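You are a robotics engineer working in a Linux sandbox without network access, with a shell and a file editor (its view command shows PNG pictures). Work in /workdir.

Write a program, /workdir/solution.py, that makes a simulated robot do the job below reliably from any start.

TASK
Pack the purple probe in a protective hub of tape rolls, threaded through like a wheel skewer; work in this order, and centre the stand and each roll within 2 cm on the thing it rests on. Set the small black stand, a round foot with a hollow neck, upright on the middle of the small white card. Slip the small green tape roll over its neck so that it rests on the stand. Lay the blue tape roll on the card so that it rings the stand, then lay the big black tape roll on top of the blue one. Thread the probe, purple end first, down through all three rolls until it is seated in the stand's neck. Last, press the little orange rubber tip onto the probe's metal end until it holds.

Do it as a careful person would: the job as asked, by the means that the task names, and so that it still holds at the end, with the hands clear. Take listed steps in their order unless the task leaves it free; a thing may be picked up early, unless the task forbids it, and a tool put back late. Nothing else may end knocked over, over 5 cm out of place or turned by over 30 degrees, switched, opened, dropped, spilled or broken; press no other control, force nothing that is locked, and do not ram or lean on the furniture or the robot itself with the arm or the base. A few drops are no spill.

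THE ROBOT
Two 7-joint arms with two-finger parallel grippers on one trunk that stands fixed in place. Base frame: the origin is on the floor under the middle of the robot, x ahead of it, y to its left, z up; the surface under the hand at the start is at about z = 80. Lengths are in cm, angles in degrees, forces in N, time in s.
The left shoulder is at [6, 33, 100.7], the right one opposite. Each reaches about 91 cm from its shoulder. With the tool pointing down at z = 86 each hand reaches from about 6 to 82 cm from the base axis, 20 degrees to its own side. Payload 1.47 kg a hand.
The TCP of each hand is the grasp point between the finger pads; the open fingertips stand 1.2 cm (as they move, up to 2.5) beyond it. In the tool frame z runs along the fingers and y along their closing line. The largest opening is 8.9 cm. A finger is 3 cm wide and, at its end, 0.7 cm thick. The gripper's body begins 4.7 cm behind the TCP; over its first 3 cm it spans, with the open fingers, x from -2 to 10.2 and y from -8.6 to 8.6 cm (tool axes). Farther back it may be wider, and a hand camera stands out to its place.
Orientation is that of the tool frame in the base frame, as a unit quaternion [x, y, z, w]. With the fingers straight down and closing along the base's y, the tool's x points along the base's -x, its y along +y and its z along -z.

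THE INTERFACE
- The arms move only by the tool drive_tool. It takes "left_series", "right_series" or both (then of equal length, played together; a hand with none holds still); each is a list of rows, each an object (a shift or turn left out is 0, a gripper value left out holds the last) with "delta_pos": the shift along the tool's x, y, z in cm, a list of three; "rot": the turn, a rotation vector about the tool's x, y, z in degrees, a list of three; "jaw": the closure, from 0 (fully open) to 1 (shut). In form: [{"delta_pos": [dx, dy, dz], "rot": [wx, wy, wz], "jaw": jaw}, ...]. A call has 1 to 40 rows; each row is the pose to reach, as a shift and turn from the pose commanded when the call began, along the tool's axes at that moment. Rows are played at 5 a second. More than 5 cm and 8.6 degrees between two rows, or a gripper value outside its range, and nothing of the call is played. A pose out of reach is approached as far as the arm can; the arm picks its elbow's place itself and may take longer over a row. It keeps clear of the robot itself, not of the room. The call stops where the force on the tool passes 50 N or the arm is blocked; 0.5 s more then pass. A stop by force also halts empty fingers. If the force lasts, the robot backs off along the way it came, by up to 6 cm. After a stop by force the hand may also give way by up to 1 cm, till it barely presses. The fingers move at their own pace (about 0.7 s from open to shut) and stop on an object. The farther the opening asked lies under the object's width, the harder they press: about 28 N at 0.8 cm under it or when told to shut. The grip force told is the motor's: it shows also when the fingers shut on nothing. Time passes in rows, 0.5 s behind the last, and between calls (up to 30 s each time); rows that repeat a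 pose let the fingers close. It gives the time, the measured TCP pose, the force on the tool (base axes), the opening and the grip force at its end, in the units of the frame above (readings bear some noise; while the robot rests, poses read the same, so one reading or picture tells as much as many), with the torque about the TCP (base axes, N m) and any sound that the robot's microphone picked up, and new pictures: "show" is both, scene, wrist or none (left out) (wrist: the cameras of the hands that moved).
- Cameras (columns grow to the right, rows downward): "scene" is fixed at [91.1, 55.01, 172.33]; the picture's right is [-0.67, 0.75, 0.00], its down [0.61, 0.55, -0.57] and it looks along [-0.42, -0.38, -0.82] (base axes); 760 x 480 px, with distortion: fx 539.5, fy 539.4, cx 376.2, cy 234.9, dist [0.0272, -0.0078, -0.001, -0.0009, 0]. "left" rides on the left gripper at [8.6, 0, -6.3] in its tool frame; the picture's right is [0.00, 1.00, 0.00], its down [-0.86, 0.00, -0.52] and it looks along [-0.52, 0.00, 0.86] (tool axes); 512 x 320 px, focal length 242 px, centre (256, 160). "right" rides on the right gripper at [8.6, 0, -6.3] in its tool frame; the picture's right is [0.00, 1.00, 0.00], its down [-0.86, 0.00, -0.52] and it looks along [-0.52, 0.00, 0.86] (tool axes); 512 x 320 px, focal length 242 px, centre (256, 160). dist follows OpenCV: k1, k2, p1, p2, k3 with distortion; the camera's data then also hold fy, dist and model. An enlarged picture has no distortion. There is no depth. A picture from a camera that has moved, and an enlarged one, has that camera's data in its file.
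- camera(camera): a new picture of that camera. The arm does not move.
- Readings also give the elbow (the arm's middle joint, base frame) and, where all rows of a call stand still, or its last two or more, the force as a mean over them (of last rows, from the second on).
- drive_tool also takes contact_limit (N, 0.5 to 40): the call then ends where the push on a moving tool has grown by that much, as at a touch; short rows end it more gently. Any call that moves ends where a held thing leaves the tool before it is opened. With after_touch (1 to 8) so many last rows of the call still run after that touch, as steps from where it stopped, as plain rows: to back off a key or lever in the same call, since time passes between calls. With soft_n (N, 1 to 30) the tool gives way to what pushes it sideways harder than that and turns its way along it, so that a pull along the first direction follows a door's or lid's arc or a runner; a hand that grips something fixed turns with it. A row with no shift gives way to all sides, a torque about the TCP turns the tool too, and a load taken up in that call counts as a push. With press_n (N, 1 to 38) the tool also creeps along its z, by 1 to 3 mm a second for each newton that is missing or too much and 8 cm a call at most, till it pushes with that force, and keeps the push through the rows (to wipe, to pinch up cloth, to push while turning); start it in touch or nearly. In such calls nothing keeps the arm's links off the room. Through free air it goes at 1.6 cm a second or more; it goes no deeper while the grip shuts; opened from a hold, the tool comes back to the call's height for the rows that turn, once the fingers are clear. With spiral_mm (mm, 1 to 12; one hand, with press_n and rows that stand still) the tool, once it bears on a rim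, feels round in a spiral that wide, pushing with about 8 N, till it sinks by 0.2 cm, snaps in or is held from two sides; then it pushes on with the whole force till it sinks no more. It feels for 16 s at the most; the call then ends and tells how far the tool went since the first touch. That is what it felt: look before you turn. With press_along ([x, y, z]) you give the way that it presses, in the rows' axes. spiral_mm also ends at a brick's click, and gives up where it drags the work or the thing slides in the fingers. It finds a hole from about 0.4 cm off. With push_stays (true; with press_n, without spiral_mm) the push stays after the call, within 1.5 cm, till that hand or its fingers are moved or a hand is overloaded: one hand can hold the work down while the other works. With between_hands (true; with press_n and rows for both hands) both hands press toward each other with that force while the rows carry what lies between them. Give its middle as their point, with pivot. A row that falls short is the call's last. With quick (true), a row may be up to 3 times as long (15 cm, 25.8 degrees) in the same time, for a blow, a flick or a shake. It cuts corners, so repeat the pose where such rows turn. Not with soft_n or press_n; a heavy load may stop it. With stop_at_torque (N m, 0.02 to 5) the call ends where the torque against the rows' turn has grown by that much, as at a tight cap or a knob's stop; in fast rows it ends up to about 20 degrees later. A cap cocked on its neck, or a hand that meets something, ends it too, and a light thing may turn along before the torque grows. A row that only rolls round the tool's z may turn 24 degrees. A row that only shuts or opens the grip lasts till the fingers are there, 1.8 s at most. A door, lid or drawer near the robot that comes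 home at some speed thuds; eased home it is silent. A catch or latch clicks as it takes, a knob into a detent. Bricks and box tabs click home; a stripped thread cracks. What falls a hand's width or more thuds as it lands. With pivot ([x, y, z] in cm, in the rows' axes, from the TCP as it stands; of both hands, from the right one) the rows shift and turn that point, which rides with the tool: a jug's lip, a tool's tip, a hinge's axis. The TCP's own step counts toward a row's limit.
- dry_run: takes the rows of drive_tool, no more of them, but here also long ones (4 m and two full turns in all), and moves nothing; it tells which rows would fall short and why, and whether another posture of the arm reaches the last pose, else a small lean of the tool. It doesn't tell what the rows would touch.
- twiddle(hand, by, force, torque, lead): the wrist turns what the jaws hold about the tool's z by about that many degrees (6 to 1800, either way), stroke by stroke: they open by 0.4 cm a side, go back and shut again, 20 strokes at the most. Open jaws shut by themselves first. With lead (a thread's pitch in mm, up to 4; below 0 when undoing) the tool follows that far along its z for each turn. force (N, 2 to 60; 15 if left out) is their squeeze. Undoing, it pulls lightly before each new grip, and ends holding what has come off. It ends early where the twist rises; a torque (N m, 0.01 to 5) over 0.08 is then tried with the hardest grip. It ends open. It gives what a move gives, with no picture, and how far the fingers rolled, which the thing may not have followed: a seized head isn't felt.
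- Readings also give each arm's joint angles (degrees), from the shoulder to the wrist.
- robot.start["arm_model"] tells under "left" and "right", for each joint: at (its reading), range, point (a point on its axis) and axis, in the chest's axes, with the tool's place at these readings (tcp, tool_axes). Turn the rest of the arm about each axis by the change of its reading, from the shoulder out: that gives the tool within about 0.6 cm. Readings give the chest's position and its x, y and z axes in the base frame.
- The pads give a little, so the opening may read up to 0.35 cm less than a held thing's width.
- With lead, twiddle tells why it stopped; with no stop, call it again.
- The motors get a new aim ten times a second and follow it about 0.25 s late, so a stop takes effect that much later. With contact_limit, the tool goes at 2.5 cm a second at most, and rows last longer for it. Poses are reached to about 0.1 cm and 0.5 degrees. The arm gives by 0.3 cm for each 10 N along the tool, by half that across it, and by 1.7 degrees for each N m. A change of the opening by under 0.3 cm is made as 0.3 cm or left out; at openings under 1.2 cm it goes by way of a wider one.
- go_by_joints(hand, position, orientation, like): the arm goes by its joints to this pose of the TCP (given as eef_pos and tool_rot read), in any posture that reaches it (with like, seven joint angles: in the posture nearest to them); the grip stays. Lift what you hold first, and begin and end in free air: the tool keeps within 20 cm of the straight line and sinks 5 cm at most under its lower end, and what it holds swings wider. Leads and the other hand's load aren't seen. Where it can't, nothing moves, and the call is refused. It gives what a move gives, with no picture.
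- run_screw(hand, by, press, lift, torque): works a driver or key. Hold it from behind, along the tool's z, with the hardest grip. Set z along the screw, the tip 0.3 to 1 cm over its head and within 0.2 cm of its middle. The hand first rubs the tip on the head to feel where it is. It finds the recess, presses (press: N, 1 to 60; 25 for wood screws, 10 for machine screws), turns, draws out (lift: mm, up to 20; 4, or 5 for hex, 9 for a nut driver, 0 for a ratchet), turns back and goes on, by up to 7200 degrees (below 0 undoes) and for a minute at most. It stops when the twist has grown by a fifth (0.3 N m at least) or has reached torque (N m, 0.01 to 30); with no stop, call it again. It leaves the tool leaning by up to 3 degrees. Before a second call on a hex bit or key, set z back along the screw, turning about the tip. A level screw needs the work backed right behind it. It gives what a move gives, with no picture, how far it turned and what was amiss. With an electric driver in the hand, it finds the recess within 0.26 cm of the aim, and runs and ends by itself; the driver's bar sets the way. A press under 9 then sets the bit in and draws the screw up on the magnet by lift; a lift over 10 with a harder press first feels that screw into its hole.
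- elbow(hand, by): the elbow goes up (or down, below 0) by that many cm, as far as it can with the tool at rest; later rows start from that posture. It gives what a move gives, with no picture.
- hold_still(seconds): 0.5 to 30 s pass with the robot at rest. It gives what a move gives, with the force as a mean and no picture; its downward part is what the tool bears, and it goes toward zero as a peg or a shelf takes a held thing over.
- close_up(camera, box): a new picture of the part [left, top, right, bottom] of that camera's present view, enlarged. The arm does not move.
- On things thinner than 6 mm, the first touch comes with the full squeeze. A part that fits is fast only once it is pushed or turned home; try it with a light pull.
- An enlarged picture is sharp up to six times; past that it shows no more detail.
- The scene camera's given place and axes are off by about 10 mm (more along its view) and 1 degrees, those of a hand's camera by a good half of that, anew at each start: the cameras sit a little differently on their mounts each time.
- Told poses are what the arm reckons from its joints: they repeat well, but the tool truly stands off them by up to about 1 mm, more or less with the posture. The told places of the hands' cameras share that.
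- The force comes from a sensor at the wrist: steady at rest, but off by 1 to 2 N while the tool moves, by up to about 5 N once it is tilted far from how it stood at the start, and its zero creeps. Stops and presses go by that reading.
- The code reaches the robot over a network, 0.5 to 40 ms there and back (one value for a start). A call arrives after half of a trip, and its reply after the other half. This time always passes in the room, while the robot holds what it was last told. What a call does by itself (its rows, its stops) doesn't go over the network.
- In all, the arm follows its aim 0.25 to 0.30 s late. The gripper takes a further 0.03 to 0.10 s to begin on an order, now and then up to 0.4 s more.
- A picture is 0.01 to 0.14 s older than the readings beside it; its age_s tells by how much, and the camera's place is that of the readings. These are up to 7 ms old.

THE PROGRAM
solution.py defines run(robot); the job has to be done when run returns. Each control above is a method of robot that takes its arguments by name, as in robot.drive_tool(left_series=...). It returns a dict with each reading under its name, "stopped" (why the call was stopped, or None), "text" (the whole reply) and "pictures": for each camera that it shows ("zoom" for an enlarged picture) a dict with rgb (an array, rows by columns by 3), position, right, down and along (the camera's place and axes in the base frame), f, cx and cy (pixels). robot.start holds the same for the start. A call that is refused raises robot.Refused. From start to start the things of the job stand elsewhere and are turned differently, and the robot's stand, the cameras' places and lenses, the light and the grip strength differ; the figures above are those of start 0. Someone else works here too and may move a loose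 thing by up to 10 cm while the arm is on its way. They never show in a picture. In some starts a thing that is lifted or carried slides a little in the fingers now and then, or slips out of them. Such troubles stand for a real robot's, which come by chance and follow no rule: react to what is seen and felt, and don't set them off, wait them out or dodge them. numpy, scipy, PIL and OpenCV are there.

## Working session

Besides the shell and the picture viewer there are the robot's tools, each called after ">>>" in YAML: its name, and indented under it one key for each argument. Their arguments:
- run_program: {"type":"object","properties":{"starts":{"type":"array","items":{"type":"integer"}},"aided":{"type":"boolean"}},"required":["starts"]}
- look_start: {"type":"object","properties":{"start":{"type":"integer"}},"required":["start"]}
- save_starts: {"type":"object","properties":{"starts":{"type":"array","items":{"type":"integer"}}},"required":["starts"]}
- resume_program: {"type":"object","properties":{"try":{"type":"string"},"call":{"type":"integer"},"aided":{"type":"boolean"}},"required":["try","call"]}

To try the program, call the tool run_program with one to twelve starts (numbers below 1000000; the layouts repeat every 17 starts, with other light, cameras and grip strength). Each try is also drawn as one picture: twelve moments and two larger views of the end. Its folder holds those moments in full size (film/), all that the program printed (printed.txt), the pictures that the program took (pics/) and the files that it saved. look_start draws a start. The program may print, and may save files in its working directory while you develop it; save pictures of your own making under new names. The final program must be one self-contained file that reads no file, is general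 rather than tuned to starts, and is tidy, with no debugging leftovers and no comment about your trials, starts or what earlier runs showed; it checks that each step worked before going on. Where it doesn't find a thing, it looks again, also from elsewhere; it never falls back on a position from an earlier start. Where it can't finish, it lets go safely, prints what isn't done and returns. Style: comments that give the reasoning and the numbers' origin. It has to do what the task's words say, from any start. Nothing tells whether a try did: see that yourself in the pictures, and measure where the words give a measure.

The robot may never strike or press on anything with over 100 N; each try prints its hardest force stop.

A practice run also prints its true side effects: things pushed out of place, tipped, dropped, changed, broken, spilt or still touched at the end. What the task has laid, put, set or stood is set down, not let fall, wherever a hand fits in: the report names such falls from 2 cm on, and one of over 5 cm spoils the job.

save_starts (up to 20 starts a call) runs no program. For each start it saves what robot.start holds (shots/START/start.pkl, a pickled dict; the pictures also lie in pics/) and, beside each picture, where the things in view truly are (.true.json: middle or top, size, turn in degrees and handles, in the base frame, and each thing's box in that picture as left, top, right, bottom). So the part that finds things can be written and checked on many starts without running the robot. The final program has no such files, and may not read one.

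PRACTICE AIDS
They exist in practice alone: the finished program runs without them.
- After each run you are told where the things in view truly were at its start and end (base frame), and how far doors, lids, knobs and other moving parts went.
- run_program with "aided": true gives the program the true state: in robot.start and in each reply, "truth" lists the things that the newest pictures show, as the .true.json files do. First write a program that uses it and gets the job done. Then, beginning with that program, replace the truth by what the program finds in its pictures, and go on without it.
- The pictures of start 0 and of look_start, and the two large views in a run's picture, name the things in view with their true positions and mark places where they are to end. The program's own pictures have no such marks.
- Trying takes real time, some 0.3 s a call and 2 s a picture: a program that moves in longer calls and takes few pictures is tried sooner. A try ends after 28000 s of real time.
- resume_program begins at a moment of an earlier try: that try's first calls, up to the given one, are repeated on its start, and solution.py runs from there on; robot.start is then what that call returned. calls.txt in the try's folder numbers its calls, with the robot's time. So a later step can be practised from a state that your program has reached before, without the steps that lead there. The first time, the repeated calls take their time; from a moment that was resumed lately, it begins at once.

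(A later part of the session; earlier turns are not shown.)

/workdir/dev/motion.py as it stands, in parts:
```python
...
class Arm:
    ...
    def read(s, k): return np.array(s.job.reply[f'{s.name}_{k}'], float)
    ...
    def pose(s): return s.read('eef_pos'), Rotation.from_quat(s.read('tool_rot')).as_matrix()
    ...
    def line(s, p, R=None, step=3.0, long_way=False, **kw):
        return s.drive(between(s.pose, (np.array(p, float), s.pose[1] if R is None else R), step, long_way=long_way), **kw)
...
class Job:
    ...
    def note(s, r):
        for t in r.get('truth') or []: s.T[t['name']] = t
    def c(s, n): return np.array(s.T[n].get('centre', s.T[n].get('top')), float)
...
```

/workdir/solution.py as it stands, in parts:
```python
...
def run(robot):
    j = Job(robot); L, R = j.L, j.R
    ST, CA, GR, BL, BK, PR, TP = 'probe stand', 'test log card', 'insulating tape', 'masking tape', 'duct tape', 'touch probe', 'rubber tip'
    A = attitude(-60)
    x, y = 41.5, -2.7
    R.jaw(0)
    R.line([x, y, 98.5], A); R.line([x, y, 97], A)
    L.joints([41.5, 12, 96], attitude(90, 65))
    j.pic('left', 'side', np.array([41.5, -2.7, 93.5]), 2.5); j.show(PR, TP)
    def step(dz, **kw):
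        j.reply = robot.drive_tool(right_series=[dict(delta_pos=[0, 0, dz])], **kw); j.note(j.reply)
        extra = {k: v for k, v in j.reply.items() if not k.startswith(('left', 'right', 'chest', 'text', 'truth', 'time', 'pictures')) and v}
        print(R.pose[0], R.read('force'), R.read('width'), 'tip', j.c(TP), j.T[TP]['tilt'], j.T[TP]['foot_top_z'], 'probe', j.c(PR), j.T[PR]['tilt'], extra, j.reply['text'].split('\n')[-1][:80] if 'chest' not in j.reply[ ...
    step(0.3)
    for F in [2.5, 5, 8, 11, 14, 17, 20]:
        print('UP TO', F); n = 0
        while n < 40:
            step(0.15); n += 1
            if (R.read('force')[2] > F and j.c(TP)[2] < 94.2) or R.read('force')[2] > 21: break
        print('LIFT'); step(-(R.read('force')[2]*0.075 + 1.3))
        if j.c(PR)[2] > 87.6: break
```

```bash
cd /workdir; cut -c1-170 runs/009_start7/printed.txt | head -120
```

```text
jaw 0 1.56 14.4 [-0.1 -0.5  0.1]
145.6 right err [0.   0.1  0.01] [-0.2  0.1  0.1] at [41.5  -2.6  98.51] F [-0.1 -0.2  0.4] w 1.56 J [ 12.  -1.  28. 115.   0.  66. -80.] elb 130.09 
146.3 right err [ 0.05 -0.08  0.03] [ 0.3 -0.2  0.1] at [41.55 -2.78 97.03] F [ 0.  -0.3 -0.1] w 1.56 J [ 12.  -1.  28. 117.   1.  63. -80.] elb 130.1 
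148.8 gj [   2.   -9.    0.  145.   73.   71. -133.] [   3.   -9.   -1.  145.   73.   71. -133.]
   TRUE touch probe [41.5 -2.7 87.3] tilt 0 [80.9, 93.7]
   TRUE rubber tip [41.5 -2.8 95.2] tilt 0 [94.1, 96.3]
[41.55 -2.77 96.63] [ 0.1 -0.5  0.3] 1.56 tip [41.5 -2.8 94.9] 0 [93.8, 96.0] probe [41.5 -2.7 87.3] 0 {} 
UP TO 2.5
[41.54 -2.75 96.54] [-0.1 -0.3  0.8] 1.56 tip [41.5 -2.8 94.8] 0 [93.7, 95.9] probe [41.5 -2.7 87.3] 0 {} 
[41.58 -2.71 96.53] [-0.4 -0.4  3.8] 1.56 tip [41.6 -2.7 94.8] 0 [93.7, 95.9] probe [41.5 -2.7 87.3] 0 {} 
[41.57 -2.73 96.52] [-0.3 -0.4  5. ] 1.56 tip [41.6 -2.8 94.8] 1 [93.7, 95.9] probe [41.5 -2.7 87.3] 0 {} 
[41.66 -2.67 96.51] [-0.3 -0.5  6.7] 1.56 tip [41.6 -2.7 94.8] 1 [93.7, 95.9] probe [41.5 -2.7 87.3] 1 {} 
[41.53 -2.72 95.83] [0.1 0.  0. ] 1.56 tip [41.5 -2.8 94.1] 6 [92.9, 95.3] probe [41.5 -2.7 87.3] 0 {} 
[41.53 -2.72 95.81] [-0.2 -0.2  1.1] 1.56 tip [41.5 -2.8 94.1] 6 [92.9, 95.3] probe [41.4 -2.7 87.3] 1 {} 
[41.54 -2.69 95.67] [-0.3  0.1  2. ] 1.56 tip [41.5 -2.7 94. ] 6 [92.8, 95.2] probe [41.4 -2.6 87.3] 1 {} 
[41.55 -2.68 95.62] [-0.3  0.   4.1] 1.56 tip [41.5 -2.7 93.9] 6 [92.7, 95.1] probe [41.4 -2.6 87.3] 1 {} 
LIFT
[41.48 -2.74 97.02] [ 0.   0.1 -0.9] 1.56 tip [41.5 -2.8 95.3] 6 [94.1, 96.5] probe [41.4 -2.7 88.7] 1 {} 
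```

```bash
cd /workdir; python3 - <<'EOF'
s=open('solution.py').read()
i=s.index('    step(0.3)')
s=s[:i]+'''    import io, contextlib
    for dx in [0, -0.06, 0.06, -0.12, 0.12]:
        for dy in [0, -0.06, 0.06, -0.12, 0.12]:
            with contextlib.redirect_stdout(io.StringIO()):
                for k in range(4):
                    R.line([x + dx, y + dy, 96.8], A)
                    if np.linalg.norm(R.pose[0] - [x + dx, y + dy, 96.8]) < 0.06: break
            j.reply = robot.drive_tool(right_series=[dict(delta_pos=[0, 0, 0.08*k]) for k in range(1, 12)], contact_limit=1.5); j.note(j.reply)
            print(dx, dy, end=' '); step(0)
            with contextlib.redirect_stdout(io.StringIO()):
                R.line(R.pose[0]*[1, 1, 0] + [0, 0, 97.0]); j.note(j.reply)
            if j.c(PR)[2] > 87.5: print('probe lifted'); return
'''
open('solution.py','w').write(s)
EOF
```

```text
(no output)
```

>>> resume_program:
  try: "runs/005_start7"
  call: 89
  aided: true

```text
start 7: the program ran to its end; ended at 274 s after 140 calls; force stops 0; side effects: probe/cap is still touched; picture: runs/010_start7/film.png
truly, at the start (base frame, cm): probe stand middle [62.0, 6.7, 82.7], turned 70.0 degrees; test log card middle [41.4, -2.7, 80.0], turned -73.0 degrees; insulating tape middle [46.2, 16.0, 80.9], turned -137.0 degrees; masking tape middle [44.0, 35.7, 81.2], turned 147.0 degrees; duct tape middle [50.1, -46.1, 82.4], turned -144.0 degrees; touch probe middle [40.6, -20.0, 80.8], turned -90.0 degrees; probe stand well top [62.0, 6.7, 80.8], turned 70.0 degrees; plus jog button middle [64.2, 27.3, 85.6], slid to -0.0 (shut 0.0, open 0.4); minus jog button middle [64.2, 31.3, 85.6], slid to -0.0 (shut 0.0, open 0.4); sweep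 button middle [64.2, 35.7, 85.6], slid to -0.0 (shut 0.0, open 0.4); stop knob middle [69.3, 24.9, 87.9], slid to 0.0 (shut 0.0, open 0.8); rubber tip middle [58.0, -12.0, 81.1], turned -90.0 degrees; speed dial middle [68.9, 37.3, 86.1], turned to 40.0 degrees (shut -40.0, open 40.0); angle dial middle [73.1, 30.7, 86.1], turned to 120.0 degrees (shut -120.0, open 120.0); meter switch middle [66.3, -26.7, 85.7], turned to 60.0 degrees (shut 0.0, open 60.0); log button middle [63.7, -33.5, 85.2], slid to -0.0 (shut 0.0, open 0.4)
truly, at the end (base frame, cm): probe stand middle [41.4, -2.8, 82.8], turned 71.0 degrees; test log card middle [41.4, -2.7, 80.0], turned -73.0 degrees; insulating tape middle [51.7, 16.1, 80.9], turned -137.0 degrees; masking tape middle [41.3, -2.9, 81.3], turned 148.0 degrees; duct tape middle [41.4, -2.9, 85.0], turned -146.0 degrees; touch probe middle [41.5, -2.7, 87.3], turned 151.0 degrees; probe stand well top [41.4, -2.8, 80.9], turned 71.0 degrees; rubber tip middle [41.6, -2.6, 95.3], turned -89.0 degrees; plus jog button middle [64.2, 27.3, 85.6], slid to -0.0 (shut 0.0, open 0.4); minus jog button middle [64.2, 31.3, 85.6], slid to -0.0 (shut 0.0, open 0.4); stop knob middle [69.3, 24.9, 87.9], slid to 0.0 (shut 0.0, open 0.8); sweep button middle [64.2, 35.7, 85.6], slid to -0.0 (shut 0.0, open 0.4); meter switch middle [66.3, -26.7, 85.7], turned to 60.0 degrees (shut 0.0, open 60.0); home button middle [64.2, 39.7, 85.6], slid to -0.0 (shut 0.0, open 0.4); speed dial middle [68.9, 37.3, 86.1], turned to 40.0 degrees (shut -40.0, open 40.0); turntable middle [80.4, 0.0, 90.9], turned to 90.0 degrees (shut 0.0, open 90.0)
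truly, parts that move: plus jog button slides from 0 (shut) to 4 (open) mm: -0 at the start, -0 to -0 on the way, -0 at the end; minus jog button slides from 0 (shut) to 4 (open) mm: -0 at the start, -0 to -0 on the way, -0 at the end; sweep button slides from 0 (shut) to 4 (open) mm: -0 at the start, -0 to -0 on the way, -0 at the end; stop knob slides from 0 (shut) to 8 (open) mm: 0 at the start, 0 to 0 on the way, 0 at the end; speed dial turns from -40 (shut) to 40 (open) degrees: 40 at the start, 40 to 40 on the way, 40 at the end; angle dial turns from -120 (shut) to 120 (open) degrees: 120 at the start, 120 to 120 on the way, 120 at the end; meter switch turns from 0 (shut) to 60 (open) degrees: 60 at the start, 60 to 60 on the way, 60 at the end; log button slides from 0 (shut) to 4 (open) mm: -0 at the start, -0 to -0 on the way, -0 at the end
4.8] 0 [93.7, 95.9] probe [41.5 -2.7 87.3] 0 {} 
0 0.12 [41.5  -2.61 96.56] [0.3 0.  0.2] 1.56 tip [41.5 -2.6 94.8] 0 [93.7, 95.9] probe [41.5 -2.7 87.3] 0 {} 
-0.06 0 [41.47 -2.66 96.54] [ 0.2 -0.4  0.5] 1.56 tip [41.5 -2.7 94.8] 0 [93.7, 95.9] probe [41.5 -2.7 87.3] 0 {} 
-0.06 -0.06 [41.5  -2.73 96.55] [ 0.1 -0.3  0.4] 1.56 tip [41.5 -2.8 94.8] 0 [93.7, 95.9] probe [41.5 -2.7 87.3] 0 {} 
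-0.06 0.06 [41.47 -2.58 96.56] [0.3 0.1 1. ] 1.56 tip [41.5 -2.6 94.8] 0 [93.7, 95.9] probe [41.5 -2.7 87.3] 0 {} 
-0.06 -0.12 [41.48 -2.81 96.56] [ 0.  -0.6  0.8] 1.56 tip [41.4 -2.8 94.8] 0 [93.7, 95.9] probe [41.5 -2.7 87.3] 0 {} 
-0.06 0.12 [41.49 -2.63 96.56] [ 0.2 -0.5  0.5] 1.56 tip [41.5 -2.7 94.8] 0 [93.7, 95.9] probe [41.5 -2.7 87.3] 0 {} 
0.06 0 [41.54 -2.64 96.54] [ 0.1 -0.5  0.4] 1.56 tip [41.5 -2.7 94.8] 0 [93.7, 95.9] probe [41.5 -2.7 87.3] 0 {} 
0.06 -0.06 [41.52 -2.72 96.55] [ 0.  -0.5  0.5] 1.56 tip [41.5 -2.8 94.8] 0 [93.7, 95.9] probe [41.5 -2.7 87.3] 0 {} 
0.06 0.06 [41.56 -2.65 96.54] [ 0.3 -0.3  0.6] 1.56 tip [41.5 -2.7 94.8] 0 [93.7, 95.9] probe [41.5 -2.7 87.3] 0 {} 
0.06 -0.12 [41.56 -2.78 96.55] [ 0.3 -0.2  0.6] 1.56 tip [41.6 -2.8 94.8] 0 [93.7, 95.9] probe [41.5 -2.7 87.3] 0 {} 
0.06 0.12 [41.61 -2.57 96.53] [ 0.3 -0.3  0.8] 1.56 tip [41.6 -2.6 94.8] 0 [93.7, 95.9] probe [41.5 -2.7 87.3] 0 {} 
-0.12 0 [41.42 -2.67 96.55] [ 0.3 -0.3  0.7] 1.56 tip [41.4 -2.7 94.8] 0 [93.7, 95.9] probe [41.5 -2.7 87.3] 0 {} 
-0.12 -0.06 [41.31 -2.74 96.57] [ 0.5 -0.2  0.3] 1.56 tip [41.3 -2.8 94.8] 0 [93.7, 95.9] probe [41.5 -2.7 87.3] 0 {} 
-0.12 0.06 [41.48 -2.67 96.54] [-0.2 -0.1  0.7] 1.56 tip [41.4 -2.7 94.8] 0 [93.7, 95.9] probe [41.5 -2.7 87.3] 0 {} 
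-0.12 -0.12 [41.39 -2.74 96.56] [ 0.2 -0.6  0.5] 1.56 tip [41.4 -2.8 94.8] 0 [93.7, 95.9] probe [41.5 -2.7 87.3] 0 {} 
-0.12 0.12 [41.39 -2.57 96.52] [ 0.1 -0.3  0.1] 1.56 tip [41.4 -2.6 94.8] 0 [93.7, 95.9] probe [41.5 -2.7 87.3] 0 {} 
0.12 0 [41.7  -2.7  96.55] [ 0.  -0.2  0. ] 1.56 tip [41.7 -2.7 94.8] 0 [93.7, 95.9] probe [41.5 -2.7 87.3] 0 {} 
0.12 -0.06 [41.59 -2.77 96.55] [0.2 0.  0.4] 1.56 tip [41.6 -2.8 94.8] 0 [93.7, 95.9] probe [41.5 -2.7 87.3] 0 {} 
0.12 0.06 [41.63 -2.57 96.54] [ 0.  -0.7  0.6] 1.56 tip [41.6 -2.6 94.8] 0 [93.7, 95.9] probe [41.5 -2.7 87.3] 0 {} 
0.12 -0.12 [41.6  -2.75 96.56] [ 0.1 -0.4  0.3] 1.56 tip [41.6 -2.8 94.8] 0 [93.7, 95.9] probe [41.5 -2.7 87.3] 0 {} 
0.12 0.12 [41.64 -2.56 96.56] [-0.1 -0.5  0. ] 1.56 tip [41.6 -2.6 94.8] 0 [93.7, 95.9] probe [41.5 -2.7 87.3] 0 {}
```

```bash
cd /workdir; cut -c1-170 runs/010_start7/printed.txt | head -120
```

```text
jaw 0 1.56 14.4 [ 0.1 -0.3  0. ]
145.6 right err [ 0.02 -0.01 -0.03] [-0.1  0.1 -0. ] at [41.52 -2.71 98.47] F [-0.1 -0.4  0.3] w 1.56 J [ 12.  -1.  28. 115.   0.  66. -80.] elb 130.1 
146.3 right err [-0.01  0.1   0.03] [ 0.2 -0.3 -0. ] at [41.49 -2.6  97.03] F [-0.3 -0.2  0. ] w 1.56 J [ 12.  -1.  28. 117.   0.  63. -80.] elb 130.1 
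148.8 gj [   2.   -9.    0.  145.   73.   71. -133.] [   3.   -9.   -1.  145.   73.   71. -133.]
   TRUE touch probe [41.5 -2.7 87.3] tilt 0 [80.9, 93.7]
   TRUE rubber tip [41.5 -2.6 95.3] tilt 0 [94.2, 96.4]
0 0 [41.5  -2.74 96.57] [-0.1 -0.2  0.2] 1.56 tip [41.5 -2.8 94.8] 0 [93.7, 95.9] probe [41.5 -2.7 87.3] 0 {} 
0 -0.06 [41.52 -2.74 96.54] [ 0.3 -0.1  0.4] 1.56 tip [41.5 -2.8 94.8] 0 [93.7, 95.9] probe [41.5 -2.7 87.3] 0 {} 
0 0.06 [41.51 -2.66 96.53] [ 0.1 -0.1  0.4] 1.56 tip [41.5 -2.7 94.8] 0 [93.7, 95.9] probe [41.5 -2.7 87.3] 0 {} 
0 -0.12 [41.51 -2.83 96.55] [-0.2 -0.4  0.4] 1.56 tip [41.5 -2.8 94.8] 0 [93.7, 95.9] probe [41.5 -2.7 87.3] 0 {} 
0 0.12 [41.5  -2.61 96.56] [0.3 0.  0.2] 1.56 tip [41.5 -2.6 94.8] 0 [93.7, 95.9] probe [41.5 -2.7 87.3] 0 {} 
-0.06 0 [41.47 -2.66 96.54] [ 0.2 -0.4  0.5] 1.56 tip [41.5 -2.7 94.8] 0 [93.7, 95.9] probe [41.5 -2.7 87.3] 0 {} 
-0.06 -0.06 [41.5  -2.73 96.55] [ 0.1 -0.3  0.4] 1.56 tip [41.5 -2.8 94.8] 0 [93.7, 95.9] probe [41.5 -2.7 87.3] 0 {} 
-0.06 0.06 [41.47 -2.58 96.56] [0.3 0.1 1. ] 1.56 tip [41.5 -2.6 94.8] 0 [93.7, 95.9] probe [41.5 -2.7 87.3] 0 {} 
-0.06 -0.12 [41.48 -2.81 96.56] [ 0.  -0.6  0.8] 1.56 tip [41.4 -2.8 94.8] 0 [93.7, 95.9] probe [41.5 -2.7 87.3] 0 {} 
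-0.06 0.12 [41.49 -2.63 96.56] [ 0.2 -0.5  0.5] 1.56 tip [41.5 -2.7 94.8] 0 [93.7, 95.9] probe [41.5 -2.7 87.3] 0 {} 
0.06 0 [41.54 -2.64 96.54] [ 0.1 -0.5  0.4] 1.56 tip [41.5 -2.7 94.8] 0 [93.7, 95.9] probe [41.5 -2.7 87.3] 0 {} 
0.06 -0.06 [41.52 -2.72 96.55] [ 0.  -0.5  0.5] 1.56 tip [41.5 -2.8 94.8] 0 [93.7, 95.9] probe [41.5 -2.7 87.3] 0 {} 
0.06 0.06 [41.56 -2.65 96.54] [ 0.3 -0.3  0.6] 1.56 tip [41.5 -2.7 94.8] 0 [93.7, 95.9] probe [41.5 -2.7 87.3] 0 {} 
0.06 -0.12 [41.56 -2.78 96.55] [ 0.3 -0.2  0.6] 1.56 tip [41.6 -2.8 94.8] 0 [93.7, 95.9] probe [41.5 -2.7 87.3] 0 {} 
0.06 0.12 [41.61 -2.57 96.53] [ 0.3 -0.3  0.8] 1.56 tip [41.6 -2.6 94.8] 0 [93.7, 95.9] probe [41.5 -2.7 87.3] 0 {} 
-0.12 0 [41.42 -2.67 96.55] [ 0.3 -0.3  0.7] 1.56 tip [41.4 -2.7 94.8] 0 [93.7, 95.9] probe [41.5 -2.7 87.3] 0 {} 
-0.12 -0.06 [41.31 -2.74 96.57] [ 0.5 -0.2  0.3] 1.56 tip [41.3 -2.8 94.8] 0 [93.7, 95.9] probe [41.5 -2.7 87.3] 0 {} 
-0.12 0.06 [41.48 -2.67 96.54] [-0.2 -0.1  0.7] 1.56 tip [41.4 -2.7 94.8] 0 [93.7, 95.9] probe [41.5 -2.7 87.3] 0 {} 
-0.12 -0.12 [41.39 -2.74 96.56] [ 0.2 -0.6  0.5] 1.56 tip [41.4 -2.8 94.8] 0 [93.7, 95.9] probe [41.5 -2.7 87.3] 0 {} 
-0.12 0.12 [41.39 -2.57 96.52] [ 0.1 -0.3  0.1] 1.56 tip [41.4 -2.6 94.8] 0 [93.7, 95.9] probe [41.5 -2.7 87.3] 0 {} 
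0.12 0 [41.7  -2.7  96.55] [ 0.  -0.2  0. ] 1.56 tip [41.7 -2.7 94.8] 0 [93.7, 95.9] probe [41.5 -2.7 87.3] 0 {} 
0.12 -0.06 [41.59 -2.77 96.55] [0.2 0.  0.4] 1.56 tip [41.6 -2.8 94.8] 0 [93.7, 95.9] probe [41.5 -2.7 87.3] 0 {} 
0.12 0.06 [41.63 -2.57 96.54] [ 0.  -0.7  0.6] 1.56 tip [41.6 -2.6 94.8] 0 [93.7, 95.9] probe [41.5 -2.7 87.3] 0 {} 
0.12 -0.12 [41.6  -2.75 96.56] [ 0.1 -0.4  0.3] 1.56 tip [41.6 -2.8 94.8] 0 [93.7, 95.9] probe [41.5 -2.7 87.3] 0 {} 
0.12 0.12 [41.64 -2.56 96.56] [-0.1 -0.5  0. ] 1.56 tip [41.6 -2.6 94.8] 0 [93.7, 95.9] probe [41.5 -2.7 87.3] 0 {} 
```

```bash
cd /workdir; ls; ls dev runs; cat dev/motion.py
```

```text
dev
pics
runs
shots
solution.py
start0
dev:
__pycache__
base.py
mont.py
motion.py
rect.py

runs:
002_start1
003_start13
004_start13
005_start7
006_start7
007_start7
008_start7
009_start7
010_start7
import numpy as np, cv2, pickle
from scipy.spatial.transform import Rotation
UP = np.array([0., 0, 1])
TOOL_DOWN = np.diag([-1., 1, -1])
def rot(v): return cv2.Rodrigues(np.radians(np.asarray(v, float)))[0]
def rotvec(R): return Rotation.from_matrix(R).as_rotvec(degrees=True)
def unit(v): return np.asarray(v, float)/np.linalg.norm(v)
def attitude(yaw, tilt=0.): return rot([0, 0, yaw]) @ TOOL_DOWN @ rot([0, tilt, 0])
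def swing(a, b):
    n = np.cross(a, b); s = np.linalg.norm(n)
    return np.eye(3) if s < 1e-9 else rot(n/s*np.degrees(np.arctan2(s, a @ b)))
def split(R):
    level = swing(R[:, 2], -UP) @ R
    return np.degrees(np.arctan2(-level[0, 1], level[1, 1])), rotvec(level.T @ R)
def wrap(a): return (a + 180) % 360 - 180
def reach(w): return np.interp(w, [0, 1.8, 2.7, 4.4, 6.2, 7.6, 8.9], [2.47, 2.5, 2.47, 2.37, 2.05, 1.7, 1.22])
def between(a, b, step, turn=7.0, long_way=False):
    (p, P), (q, Q) = a, b
    (y0, s0), (y1, s1) = split(P), split(Q)
    dy = wrap(y1 - y0)
    if long_way: dy -= 360*np.sign(dy)
    n = int(max(1, np.ceil(np.linalg.norm(q - p)/step), np.ceil(np.hypot(dy, np.linalg.norm(s1 - s0))/turn)))
    return [(p + t*(q - p), attitude(y0 + t*dy) @ rot(s0 + t*(s1 - s0))) for t in np.arange(1, n + 1)/n]

class Arm:
    def __init__(s, job, name):
        s.job, s.name = job, name
        m = job.robot.start['arm_model'][name]; chest = np.array(job.robot.start['chest position'])
        s.at = np.array(m['at']); s.lim = np.array(m['range'])
        s.pt = np.array(m['point']) + chest; s.ax = np.array([unit(a) for a in m['axis']])
        s.tcp = np.array(m['tcp']) + chest; s.R0 = Rotation.from_matrix(np.array(m['tool_axes']).T).as_matrix()
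        s.side = 1 if name == 'left' else -1
    def read(s, k): return np.array(s.job.reply[f'{s.name}_{k}'], float)
    @property
    def pose(s): return s.read('eef_pos'), Rotation.from_quat(s.read('tool_rot')).as_matrix()
    def fk(s, q):
        R = np.eye(3); t = np.zeros(3); pts = []; axs = []
        for p, a, d in zip(s.pt, s.ax, q - s.at):
            pts.append(R @ p + t); axs.append(R @ a)
            Q = rot(a*d); t = t + R @ (p - Q @ p); R = R @ Q
        return R @ s.tcp + t, R @ s.R0, np.array(pts), np.array(axs)
    def ik(s, p, R, q=None):
        if q is None:
            w = p - 25*R[:, 2] - s.pt[0]; az = np.degrees(np.arctan2(w[1], w[0]))
            q = np.array([-s.side*az, 0, 0, 100, 0, 80, wrap(s.side*(split(R)[0] - az) - 180)])
        q = q.copy(); free = [0, 1, 3, 4, 5, 6]
        for _ in range(40):
            P, Q, pts, axs = s.fk(q)
            e = np.r_[p - P, 20*cv2.Rodrigues(R @ Q.T)[0].ravel()]
            if np.linalg.norm(e) < 0.05: return q
            J = np.vstack([np.cross(axs, P - pts).T, 20*axs.T])[:, free]
            dq = np.degrees(np.linalg.solve(J.T @ J + np.eye(6), J.T @ e))
            q[free] += dq*min(1, 20/np.abs(dq).max())
        return None
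    def drive(s, poses, **kw):
        for i in range(0, len(poses), 40):
            p0, R0 = s.pose
            rows = [dict(delta_pos=(R0.T @ (p - p0)).tolist(), rot=rotvec(R0.T @ R).tolist()) for p, R in poses[i:i + 40]]
            s.job.reply = s.job.robot.drive_tool(**{s.name + '_series': rows}, **kw)
            if s.job.reply['stopped']: break
        p, R = s.pose
        print(f"{s.job.reply['time_s']:.1f} {s.name} err", np.round(p - poses[-1][0], 2), np.round(rotvec(R @ poses[-1][1].T), 1), 'at', p, 'F', s.read('force'), 'w', s.read('width'), 'J', s.read('joint angles').round(), 'elb', s.read('elbow')[2], (s.job.reply['stopped'] or '')[:90])
        return s.job.reply['stopped']
    def line(s, p, R=None, step=3.0, long_way=False, **kw):
        return s.drive(between(s.pose, (np.array(p, float), s.pose[1] if R is None else R), step, long_way=long_way), **kw)
    def jaw(s, w, n=2):
        s.job.reply = s.job.robot.drive_tool(**{s.name + '_series': [dict(jaw=float(np.clip(1 - w/8.9, 0, 1)))]*n})
        print('jaw', w, s.read('width'), s.read('grip_force'), s.read('force'))
    def joints(s, p, R):
        p = np.array(p, float); q = s.ik(p, R); q[6] = wrap(q[6])
        s.job.reply = s.job.robot.go_by_joints(hand=s.name, position=p.tolist(), orientation=Rotation.from_matrix(R).as_quat().tolist(), like=q.tolist())
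        print(f"{s.job.reply['time_s']:.1f} gj", q.round(), s.read('joint angles').round())

def proj(p, X):
    d = np.asarray(X) - p['position']; z = d @ p['along']
    return np.stack([p['cx'] + p['f']*(d @ p['right'])/z, p['cy'] + p.get('fy', p['f'])*(d @ p['down'])/z], -1)

class Job:
    def __init__(s, robot):
        s.robot = robot; s.reply = robot.start; s.T = {}
        s.L, s.R = Arm(s, 'left'), Arm(s, 'right'); s.n = 0; s.note(robot.start)
    def note(s, r):
        for t in r.get('truth') or []: s.T[t['name']] = t
    def c(s, n): return np.array(s.T[n].get('centre', s.T[n].get('top')), float)
    def pic(s, cam, name, at=None, half=None):
        if at is None:
            r = s.robot.camera(camera=cam); p = r['pictures'][cam]
        else:
            if cam == 'scene': v = s.robot.start['pictures']['scene']
            else:
                P, R = (s.L if cam == 'left' else s.R).pose
                v = dict(position=P + R @ [8.6, 0, -6.3], right=R[:, 1], down=R @ [-.855, 0, -.518], along=R @ [-.518, 0, .855], f=242., cx=256, cy=160)
            u = proj(v, at); k = half*v['f']/((at - v['position']) @ v['along'])
            W, H = (760, 480) if cam == 'scene' else (512, 320)
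            box = [max(0, u[0] - k*1.6), max(0, u[1] - k), min(W, u[0] + k*1.6), min(H, u[1] + k)]
            r = s.robot.close_up(camera=cam, box=[int(b) for b in box]); p = r['pictures']['zoom']
        s.note(r); s.n += 1; name = f'p{s.n:02d}_{name}'
        cv2.imwrite(name + '.png', p['rgb'][:, :, ::-1])
        pickle.dump(dict(p=p, cam=cam, last={k: v for k, v in s.reply.items() if k != 'pictures'}, truth=r.get('truth')), open(name + '.pkl', 'wb'))
    def show(s, *names):
        for n in names: print('   TRUE', n, s.c(n), 'tilt', s.T[n].get('tilt'), s.T[n].get('foot_top_z'))
```

```bash
cd /workdir; cat runs/005_start7/solution.py; cat dev/rect.py dev/mont.py dev/base.py; ls runs/005_start7
```

```text
import sys; sys.path.insert(0, '/workdir/dev')
from motion import *
def run(robot):
    j = Job(robot); L, R = j.L, j.R
    ST, CA, GR, BL, BK, PR, TP = 'probe stand', 'test log card', 'insulating tape', 'masking tape', 'duct tape', 'touch probe', 'rubber tip'
    xy = lambda n, z: np.r_[j.c(n)[:2], z]
    R.joints([32, -45, 110], attitude(-90))
    # stand
    A = attitude(0, -25); g = xy(ST, 84.0); hold = np.array([0, 0, 1.3]); L.jaw(5.5)
    L.line(g - A @ hold - 9*A[:, 2], A); j.pic('left', 'stand', g - 1.5*UP, 5)
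    g = xy(ST, 84.0)
    L.line(g - A @ hold, A, contact_limit=6); L.jaw(0)
    L.line(g - A @ hold + 3*UP); j.pic('left', 'stand_held'); print(j.robot.hold_still(seconds=0.5)['left_force'])
    L.line(xy(CA, 87) - A @ hold); j.pic('left', 'stand_over')
    L.line(xy(CA, 83.5) - A @ hold, step=0.2, contact_limit=3); L.jaw(5.5)
    L.line(L.pose[0] - 9*A[:, 2]); j.pic('left', 'stand_set', xy(CA, 82), 6); j.show(ST, CA)
    # green
    A = attitude(30); L.jaw(8.9); L.line(xy(GR, 91.5), A); j.pic('left', 'green', xy(GR, 81), 4.5)
    L.line(xy(GR, 82.55), contact_limit=6); L.jaw(0); L.line(xy(GR, 89.3)); print(j.robot.hold_still(seconds=0.5)['left_force'])
    L.line(xy(ST, 89.3)); j.pic('left', 'green_held', xy(ST, 87), 5); j.show(GR, ST)
    L.line(xy(ST, 83), step=0.2, contact_limit=3); L.jaw(8.0); L.line(xy(ST, 93)); j.pic('left', 'green_set', xy(ST, 83), 5); j.show(GR, ST)
    # blue
    A = attitude(30); off = 4.55*A[:, 1]; L.jaw(4.0); L.line(xy(BL, 93) - off, A); j.pic('left', 'blue', xy(BL, 82), 7)
    L.line(xy(BL, 84.1) - off, contact_limit=6); L.jaw(0); L.line(xy(BL, 90.7) - off); print(j.robot.hold_still(seconds=0.5)['left_force'])
    L.line(xy(ST, 90.7) - off); j.pic('left', 'blue_held'); j.show(BL, ST)
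    L.line(xy(ST, 83.8) - off, step=0.2, contact_limit=3); j.pic('left', 'blue_down'); j.show(BL, GR, ST)
    L.jaw(float(L.read('width')) + 0.9); print(j.reply['text'][-200:]); L.line(xy(ST, 94) - off); j.pic('left', 'blue_set', xy(ST, 83), 7); j.show(BL, GR, ST)
    L.line([35, 40, 105], attitude(60))
    # black
    A = attitude(-90); off = 4.6*A[:, 1]; R.jaw(4.0); R.line(xy(BK, 95) - off, A); j.pic('right', 'black', xy(BK, 84), 7)
    R.line(xy(BK, 84.8) - off, contact_limit=6); R.jaw(0); R.line(xy(BK, 91.5) - off); print(j.robot.hold_still(seconds=0.5)['right_force'])
    R.line(xy(ST, 91.5) - off); j.pic('right', 'black_held'); j.show(BK, ST)
    R.line(xy(ST, 87) - off, step=0.2, contact_limit=5); j.pic('right', 'black_down'); j.show(BK)
    R.jaw(float(R.read('width')) + 0.9); R.line(xy(ST, 98) - off); j.pic('right', 'black_set', xy(ST, 86), 7); j.show(BK, BL, GR, ST)
    # probe
    A = attitude(0, -25); hold = np.array([0, 0, 2.5 - (0.65 - 1.5*np.sin(np.radians(25)))/np.cos(np.radians(25))]); R.jaw(4.0)
    hold = np.array([1.5 - 0.85*np.cos(np.radians(25)), 0, 0]); hold = np.array([0.6, 0, 2.2])
    g = j.c(PR) + [-1.7, 0, 0]
    R.line([g[0] - 6, g[1], 98], attitude(-40)); R.line(g - A @ hold - 9*A[:, 2], A); j.pic('right', 'probe', j.c(PR), 6)
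    g = j.c(PR) + [-1.7, 0, 0]
    R.line(g - A @ hold + 0.8*UP); R.line(g - A @ hold, step=0.2, contact_limit=4); R.jaw(0)
    p0, A0 = R.pose; end = A0.T @ (j.c(PR) + [6.4, 0, 0] - p0)
    R.line(p0 + 17*UP); j.pic('right', 'probe_lifted'); print(j.robot.hold_still(seconds=0.5)['right_force'])
    B = attitude(-120, 65); R.line(p0 + 17*UP, B)
    R.line(xy(ST, 88.5) - B @ end); j.pic('right', 'probe_held'); j.pic('right', 'probe_held', xy(ST, 88.5), 4);  j.show(PR, ST)
    R.line(xy(ST, 80.3) - B @ end, step=0.2, contact_limit=4); j.pic('right', 'probe_down'); j.show(PR, ST)
    R.jaw(3.5); R.line(R.pose[0] - 6*B[:, 2] + 2*UP); j.pic('right', 'probe_set'); j.show(PR, ST)
    R.line(R.pose[0] + 10*UP)
    A = attitude(-60); R.line(xy(ST, 103), A); j.pic('right', 'probe_top', xy(ST, 91), 4); j.show(PR, ST)
    # tip
    R.line(xy(TP, 103), A); R.jaw(3.5); R.line(xy(TP, 91), A); j.pic('right', 'tip', xy(TP, 81), 2.5)
    R.line(xy(TP, 82.9), contact_limit=5); R.jaw(0.8); R.line(xy(TP, 98.5)); j.pic('right', 'tip_held', R.pose[0] - 2*UP, 2); j.show(TP)
    j.pic('scene', 'scene', xy(ST, 88), 12); j.show(PR, TP, ST)
import sys; sys.path.insert(0,'/workdir/dev')
from base import *
def rect(p, O, U, V, ur, vr, s=30, grid=1, gamma=0.6):
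    O,U,V=map(lambda a:np.array(a,float),(O,U,V))
    u=np.arange(ur[0],ur[1],1/s); v=np.arange(vr[1],vr[0],-1/s)
    X=O+u[None,:,None]*U+v[:,None,None]*V
    m=proj(p,X).astype(np.float32)-0.5
    im=cv2.remap(p['rgb'][:,:,::-1],m[...,0],m[...,1],cv2.INTER_CUBIC)
    im=(255*(im/255.)**gamma).astype(np.uint8)
    ov=im.copy()
    for a in np.arange(np.ceil(ur[0]/grid)*grid,ur[1],grid):
        x=int(round((a-ur[0])*s)); cv2.line(ov,(x,0),(x,len(v)),(0,255,255),1)
    for a in np.arange(np.ceil(vr[0]/grid)*grid,vr[1],grid):
        y=int(round((vr[1]-a)*s)); cv2.line(ov,(0,y),(len(u),y),(0,255,255),1)
    im=cv2.addWeighted(im,.75,ov,.25,0)
    for a in np.arange(np.ceil(ur[0]/grid)*grid,ur[1],grid):
        x=int(round((a-ur[0])*s)); cv2.putText(im,'%g'%a,(x+1,10),0,0.33,(0,0,255),1)
    for a in np.arange(np.ceil(vr[0]/grid)*grid,vr[1],grid):
        y=int(round((vr[1]-a)*s)); cv2.putText(im,'%g'%a,(1,y-1),0,0.33,(0,0,255),1)
    return im
L=lambda f: pickle.load(open(f+'.pkl','rb'))
import sys, cv2, numpy as np
def mont(files, out, cols=3, gamma=1.0, scale=1.0, label=False):
    ims=[cv2.imread(f) if isinstance(f,str) else f for f in files]
    if scale!=1: ims=[cv2.resize(i,None,fx=scale,fy=scale,interpolation=cv2.INTER_AREA if scale<1 else cv2.INTER_CUBIC) for i in ims]
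    h=max(i.shape[0] for i in ims); w=max(i.shape[1] for i in ims)
    rows=(len(ims)+cols-1)//cols
    M=np.zeros((rows*h,cols*w,3),np.uint8)
    for k,i in enumerate(ims):
        if gamma!=1: i=(255*(i/255.)**gamma).astype(np.uint8)
        i=i.copy()
        if label and isinstance(files[k],str): cv2.putText(i,files[k][-44:],(3,12),0,0.42,(0,255,255),1)
        M[k//cols*h:k//cols*h+i.shape[0],k%cols*w:k%cols*w+i.shape[1]]=i
    cv2.imwrite(out,M)
if __name__=='__main__':
    import argparse
    a=argparse.ArgumentParser(); a.add_argument('out'); a.add_argument('files',nargs='+'); a.add_argument('-c',type=int,default=3); a.add_argument('-g',type=float,default=1); a.add_argument('-s',type=float,default=1); a.add_argument('-l',action='store_true')
    a=a.parse_args(); mont(a.files,a.out,a.c,a.g,a.s,a.l)
import numpy as np, cv2, pickle, time
from scipy.spatial.transform import Rotation as Rot

def down(yaw=0, tilt=0):
    # yaw 0: tool x along -x.  tilt>0: turn about the tool's y
    return Rot.from_euler('z', yaw, degrees=True).as_matrix() @ np.diag([-1., 1, -1]) @ Rot.from_euler('y', tilt, degrees=True).as_matrix()

class Bot:
    def __init__(s, robot):
        s.r = robot; s.last = robot.start; s.log = []
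    def pose(s, h):
        return np.array(s.last[h+'_eef_pos'], float), Rot.from_quat(s.last[h+'_tool_rot']).as_matrix()
    def rows(s, h, p, R, step=4.0, ang=7.5, jaw=None):
        p0, R0 = s.pose(h)
        if R is None: R = R0
        d = R0.T @ (np.array(p) - p0); w = Rot.from_matrix(R0.T @ R).as_rotvec(degrees=True)
        n = int(max(1, np.ceil(np.linalg.norm(d)/step), np.ceil(np.linalg.norm(w)/ang)))
        n = min(n, 40)
        rows = [dict(delta_pos=(d*(i+1)/n).tolist(), rot=(w*(i+1)/n).tolist()) for i in range(n)]
        if jaw is not None:
            for r in rows: r['jaw'] = jaw
        return rows
    def move(s, h, p, R=None, step=4.0, jaw=None, **kw):
        s.last = s.r.drive_tool(**{h+'_series': s.rows(h, p, R, step, jaw=jaw)}, **kw)
        q, Q = s.pose(h)
        print('move', h, np.round(p,2), '->', q, 'F', s.last[h+'_force'], 'w', s.last[h+'_width'], 'stop', s.last['stopped'], 'J', s.last[h+'_joint angles'], 't', s.last['time_s'])
        return s.last
    def jaw(s, h, j, n=4):
        s.last = s.r.drive_tool(**{h+'_series': [dict(jaw=j)]*n})
        print('jaw', h, j, s.last[h+'_width'], s.last[h+'_grip_force'], s.last[h+'_force'])
    def pic(s, cam, box=None, name=None):
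        r = s.r.camera(camera=cam) if box is None else s.r.close_up(camera=cam, box=[int(b) for b in box])
        p = r['pictures'][cam if box is None else 'zoom']
        if name:
            cv2.imwrite(name+'.png', p['rgb'][:, :, ::-1])
            pickle.dump(dict(p=p, last={k: v for k, v in s.last.items() if k != 'pictures'}, truth=r.get('truth')), open(name+'.pkl', 'wb'))
        return p

def proj(p, X):
    d = np.asarray(X) - p['position']; z = d @ p['along']
    return np.stack([p['cx'] + p['f']*(d @ p['right'])/z, p['cy'] + p.get('fy', p['f'])*(d @ p['down'])/z], -1)

class Kin:
    def __init__(s, model, chest):
        s.at = np.array(model['at']); s.lim = np.array(model['range'])
        s.pt = np.array(model['point']) + np.array(chest); s.ax = np.array(model['axis']); s.ax /= np.linalg.norm(s.ax, axis=1)[:, None]
        s.tcp = np.array(model['tcp']) + np.array(chest); s.R = Rot.from_matrix(np.array(model['tool_axes']).T).as_matrix()
    def fk(s, q):
        R = np.eye(3); t = np.zeros(3); pts = []; axs = []
        for p, a, d in zip(s.pt, s.ax, np.radians(np.asarray(q) - s.at)):
            pts.append(R @ p + t); axs.append(R @ a)
            Q = cv2.Rodrigues(a*d)[0]
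            t = t + R @ (p - Q @ p); R = R @ Q
        return R @ s.tcp + t, R @ s.R, np.array(pts), np.array(axs)
    def ik(s, p, R, q0, q3=0., it=80, margin=3):
        q = np.array(q0, float)
        for _ in range(it):
            P, Q, pts, axs = s.fk(q)
            e = np.r_[p - P, 20*cv2.Rodrigues(R @ Q.T)[0].ravel()]
            J = np.vstack([np.cross(axs, P - pts).T, 20*axs.T])
            w = 3.0
            J = np.vstack([J, np.eye(7)[2]*w]); e7 = np.r_[e, w*np.radians(q3 - q[2])]
            dq = np.degrees(np.linalg.solve(J.T @ J + 1.0*np.eye(7), J.T @ e7))
            dq *= min(1, 15/np.abs(dq).max())
            qn = np.clip(q + dq, s.lim[:, 0]+margin, s.lim[:, 1]-margin)
            if np.abs(qn - q).max() < 0.01: break
            q = qn
        return q, np.linalg.norm(e)
calls.txt
film
film.png
p01_stand.pkl
p01_stand.png
p02_stand_held.pkl
p02_stand_held.png
p03_stand_over.pkl
p03_stand_over.png
p04_stand_set.pkl
p04_stand_set.png
p05_green.pkl
p05_green.png
p06_green_held.pkl
p06_green_held.png
p07_green_set.pkl
p07_green_set.png
p08_blue.pkl
p08_blue.png
p09_blue_held.pkl
p09_blue_held.png
p10_blue_down.pkl
p10_blue_down.png
p11_blue_set.pkl
p11_blue_set.png
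p12_black.pkl
p12_black.png
p13_black_held.pkl
p13_black_held.png
p14_black_down.pkl
p14_black_down.png
p15_black_set.pkl
p15_black_set.png
p16_probe.pkl
p16_probe.png
p17_probe_lifted.pkl
p17_probe_lifted.png
p18_probe_held.pkl
p18_probe_held.png
p19_probe_held.pkl
p19_probe_held.png
p20_probe_down.pkl
p20_probe_down.png
p21_probe_set.pkl
p21_probe_set.png
p22_probe_top.pkl
p22_probe_top.png
p23_tip.pkl
p23_tip.png
p24_tip_held.pkl
p24_tip_held.png
p25_scene.pkl
p25_scene.png
pics
printed.txt
solution.py
```

```bash
cd /workdir; python3 dev/mont.py /tmp/m1.png runs/005_start7/p0[1-9]*.png runs/005_start7/p1[0-2]*.png -c 3 -g 0.8 -l; python3 dev/mont.py /tmp/m2.png runs/005_start7/p1[3-9]*.png runs/005_start7/p2[0-4]*.png -c 3 -g 0.8 -l; ls start0/pics
```

```text
000_left.json
000_left.png
000_right.json
000_right.png
000_scene.json
000_scene.png
```

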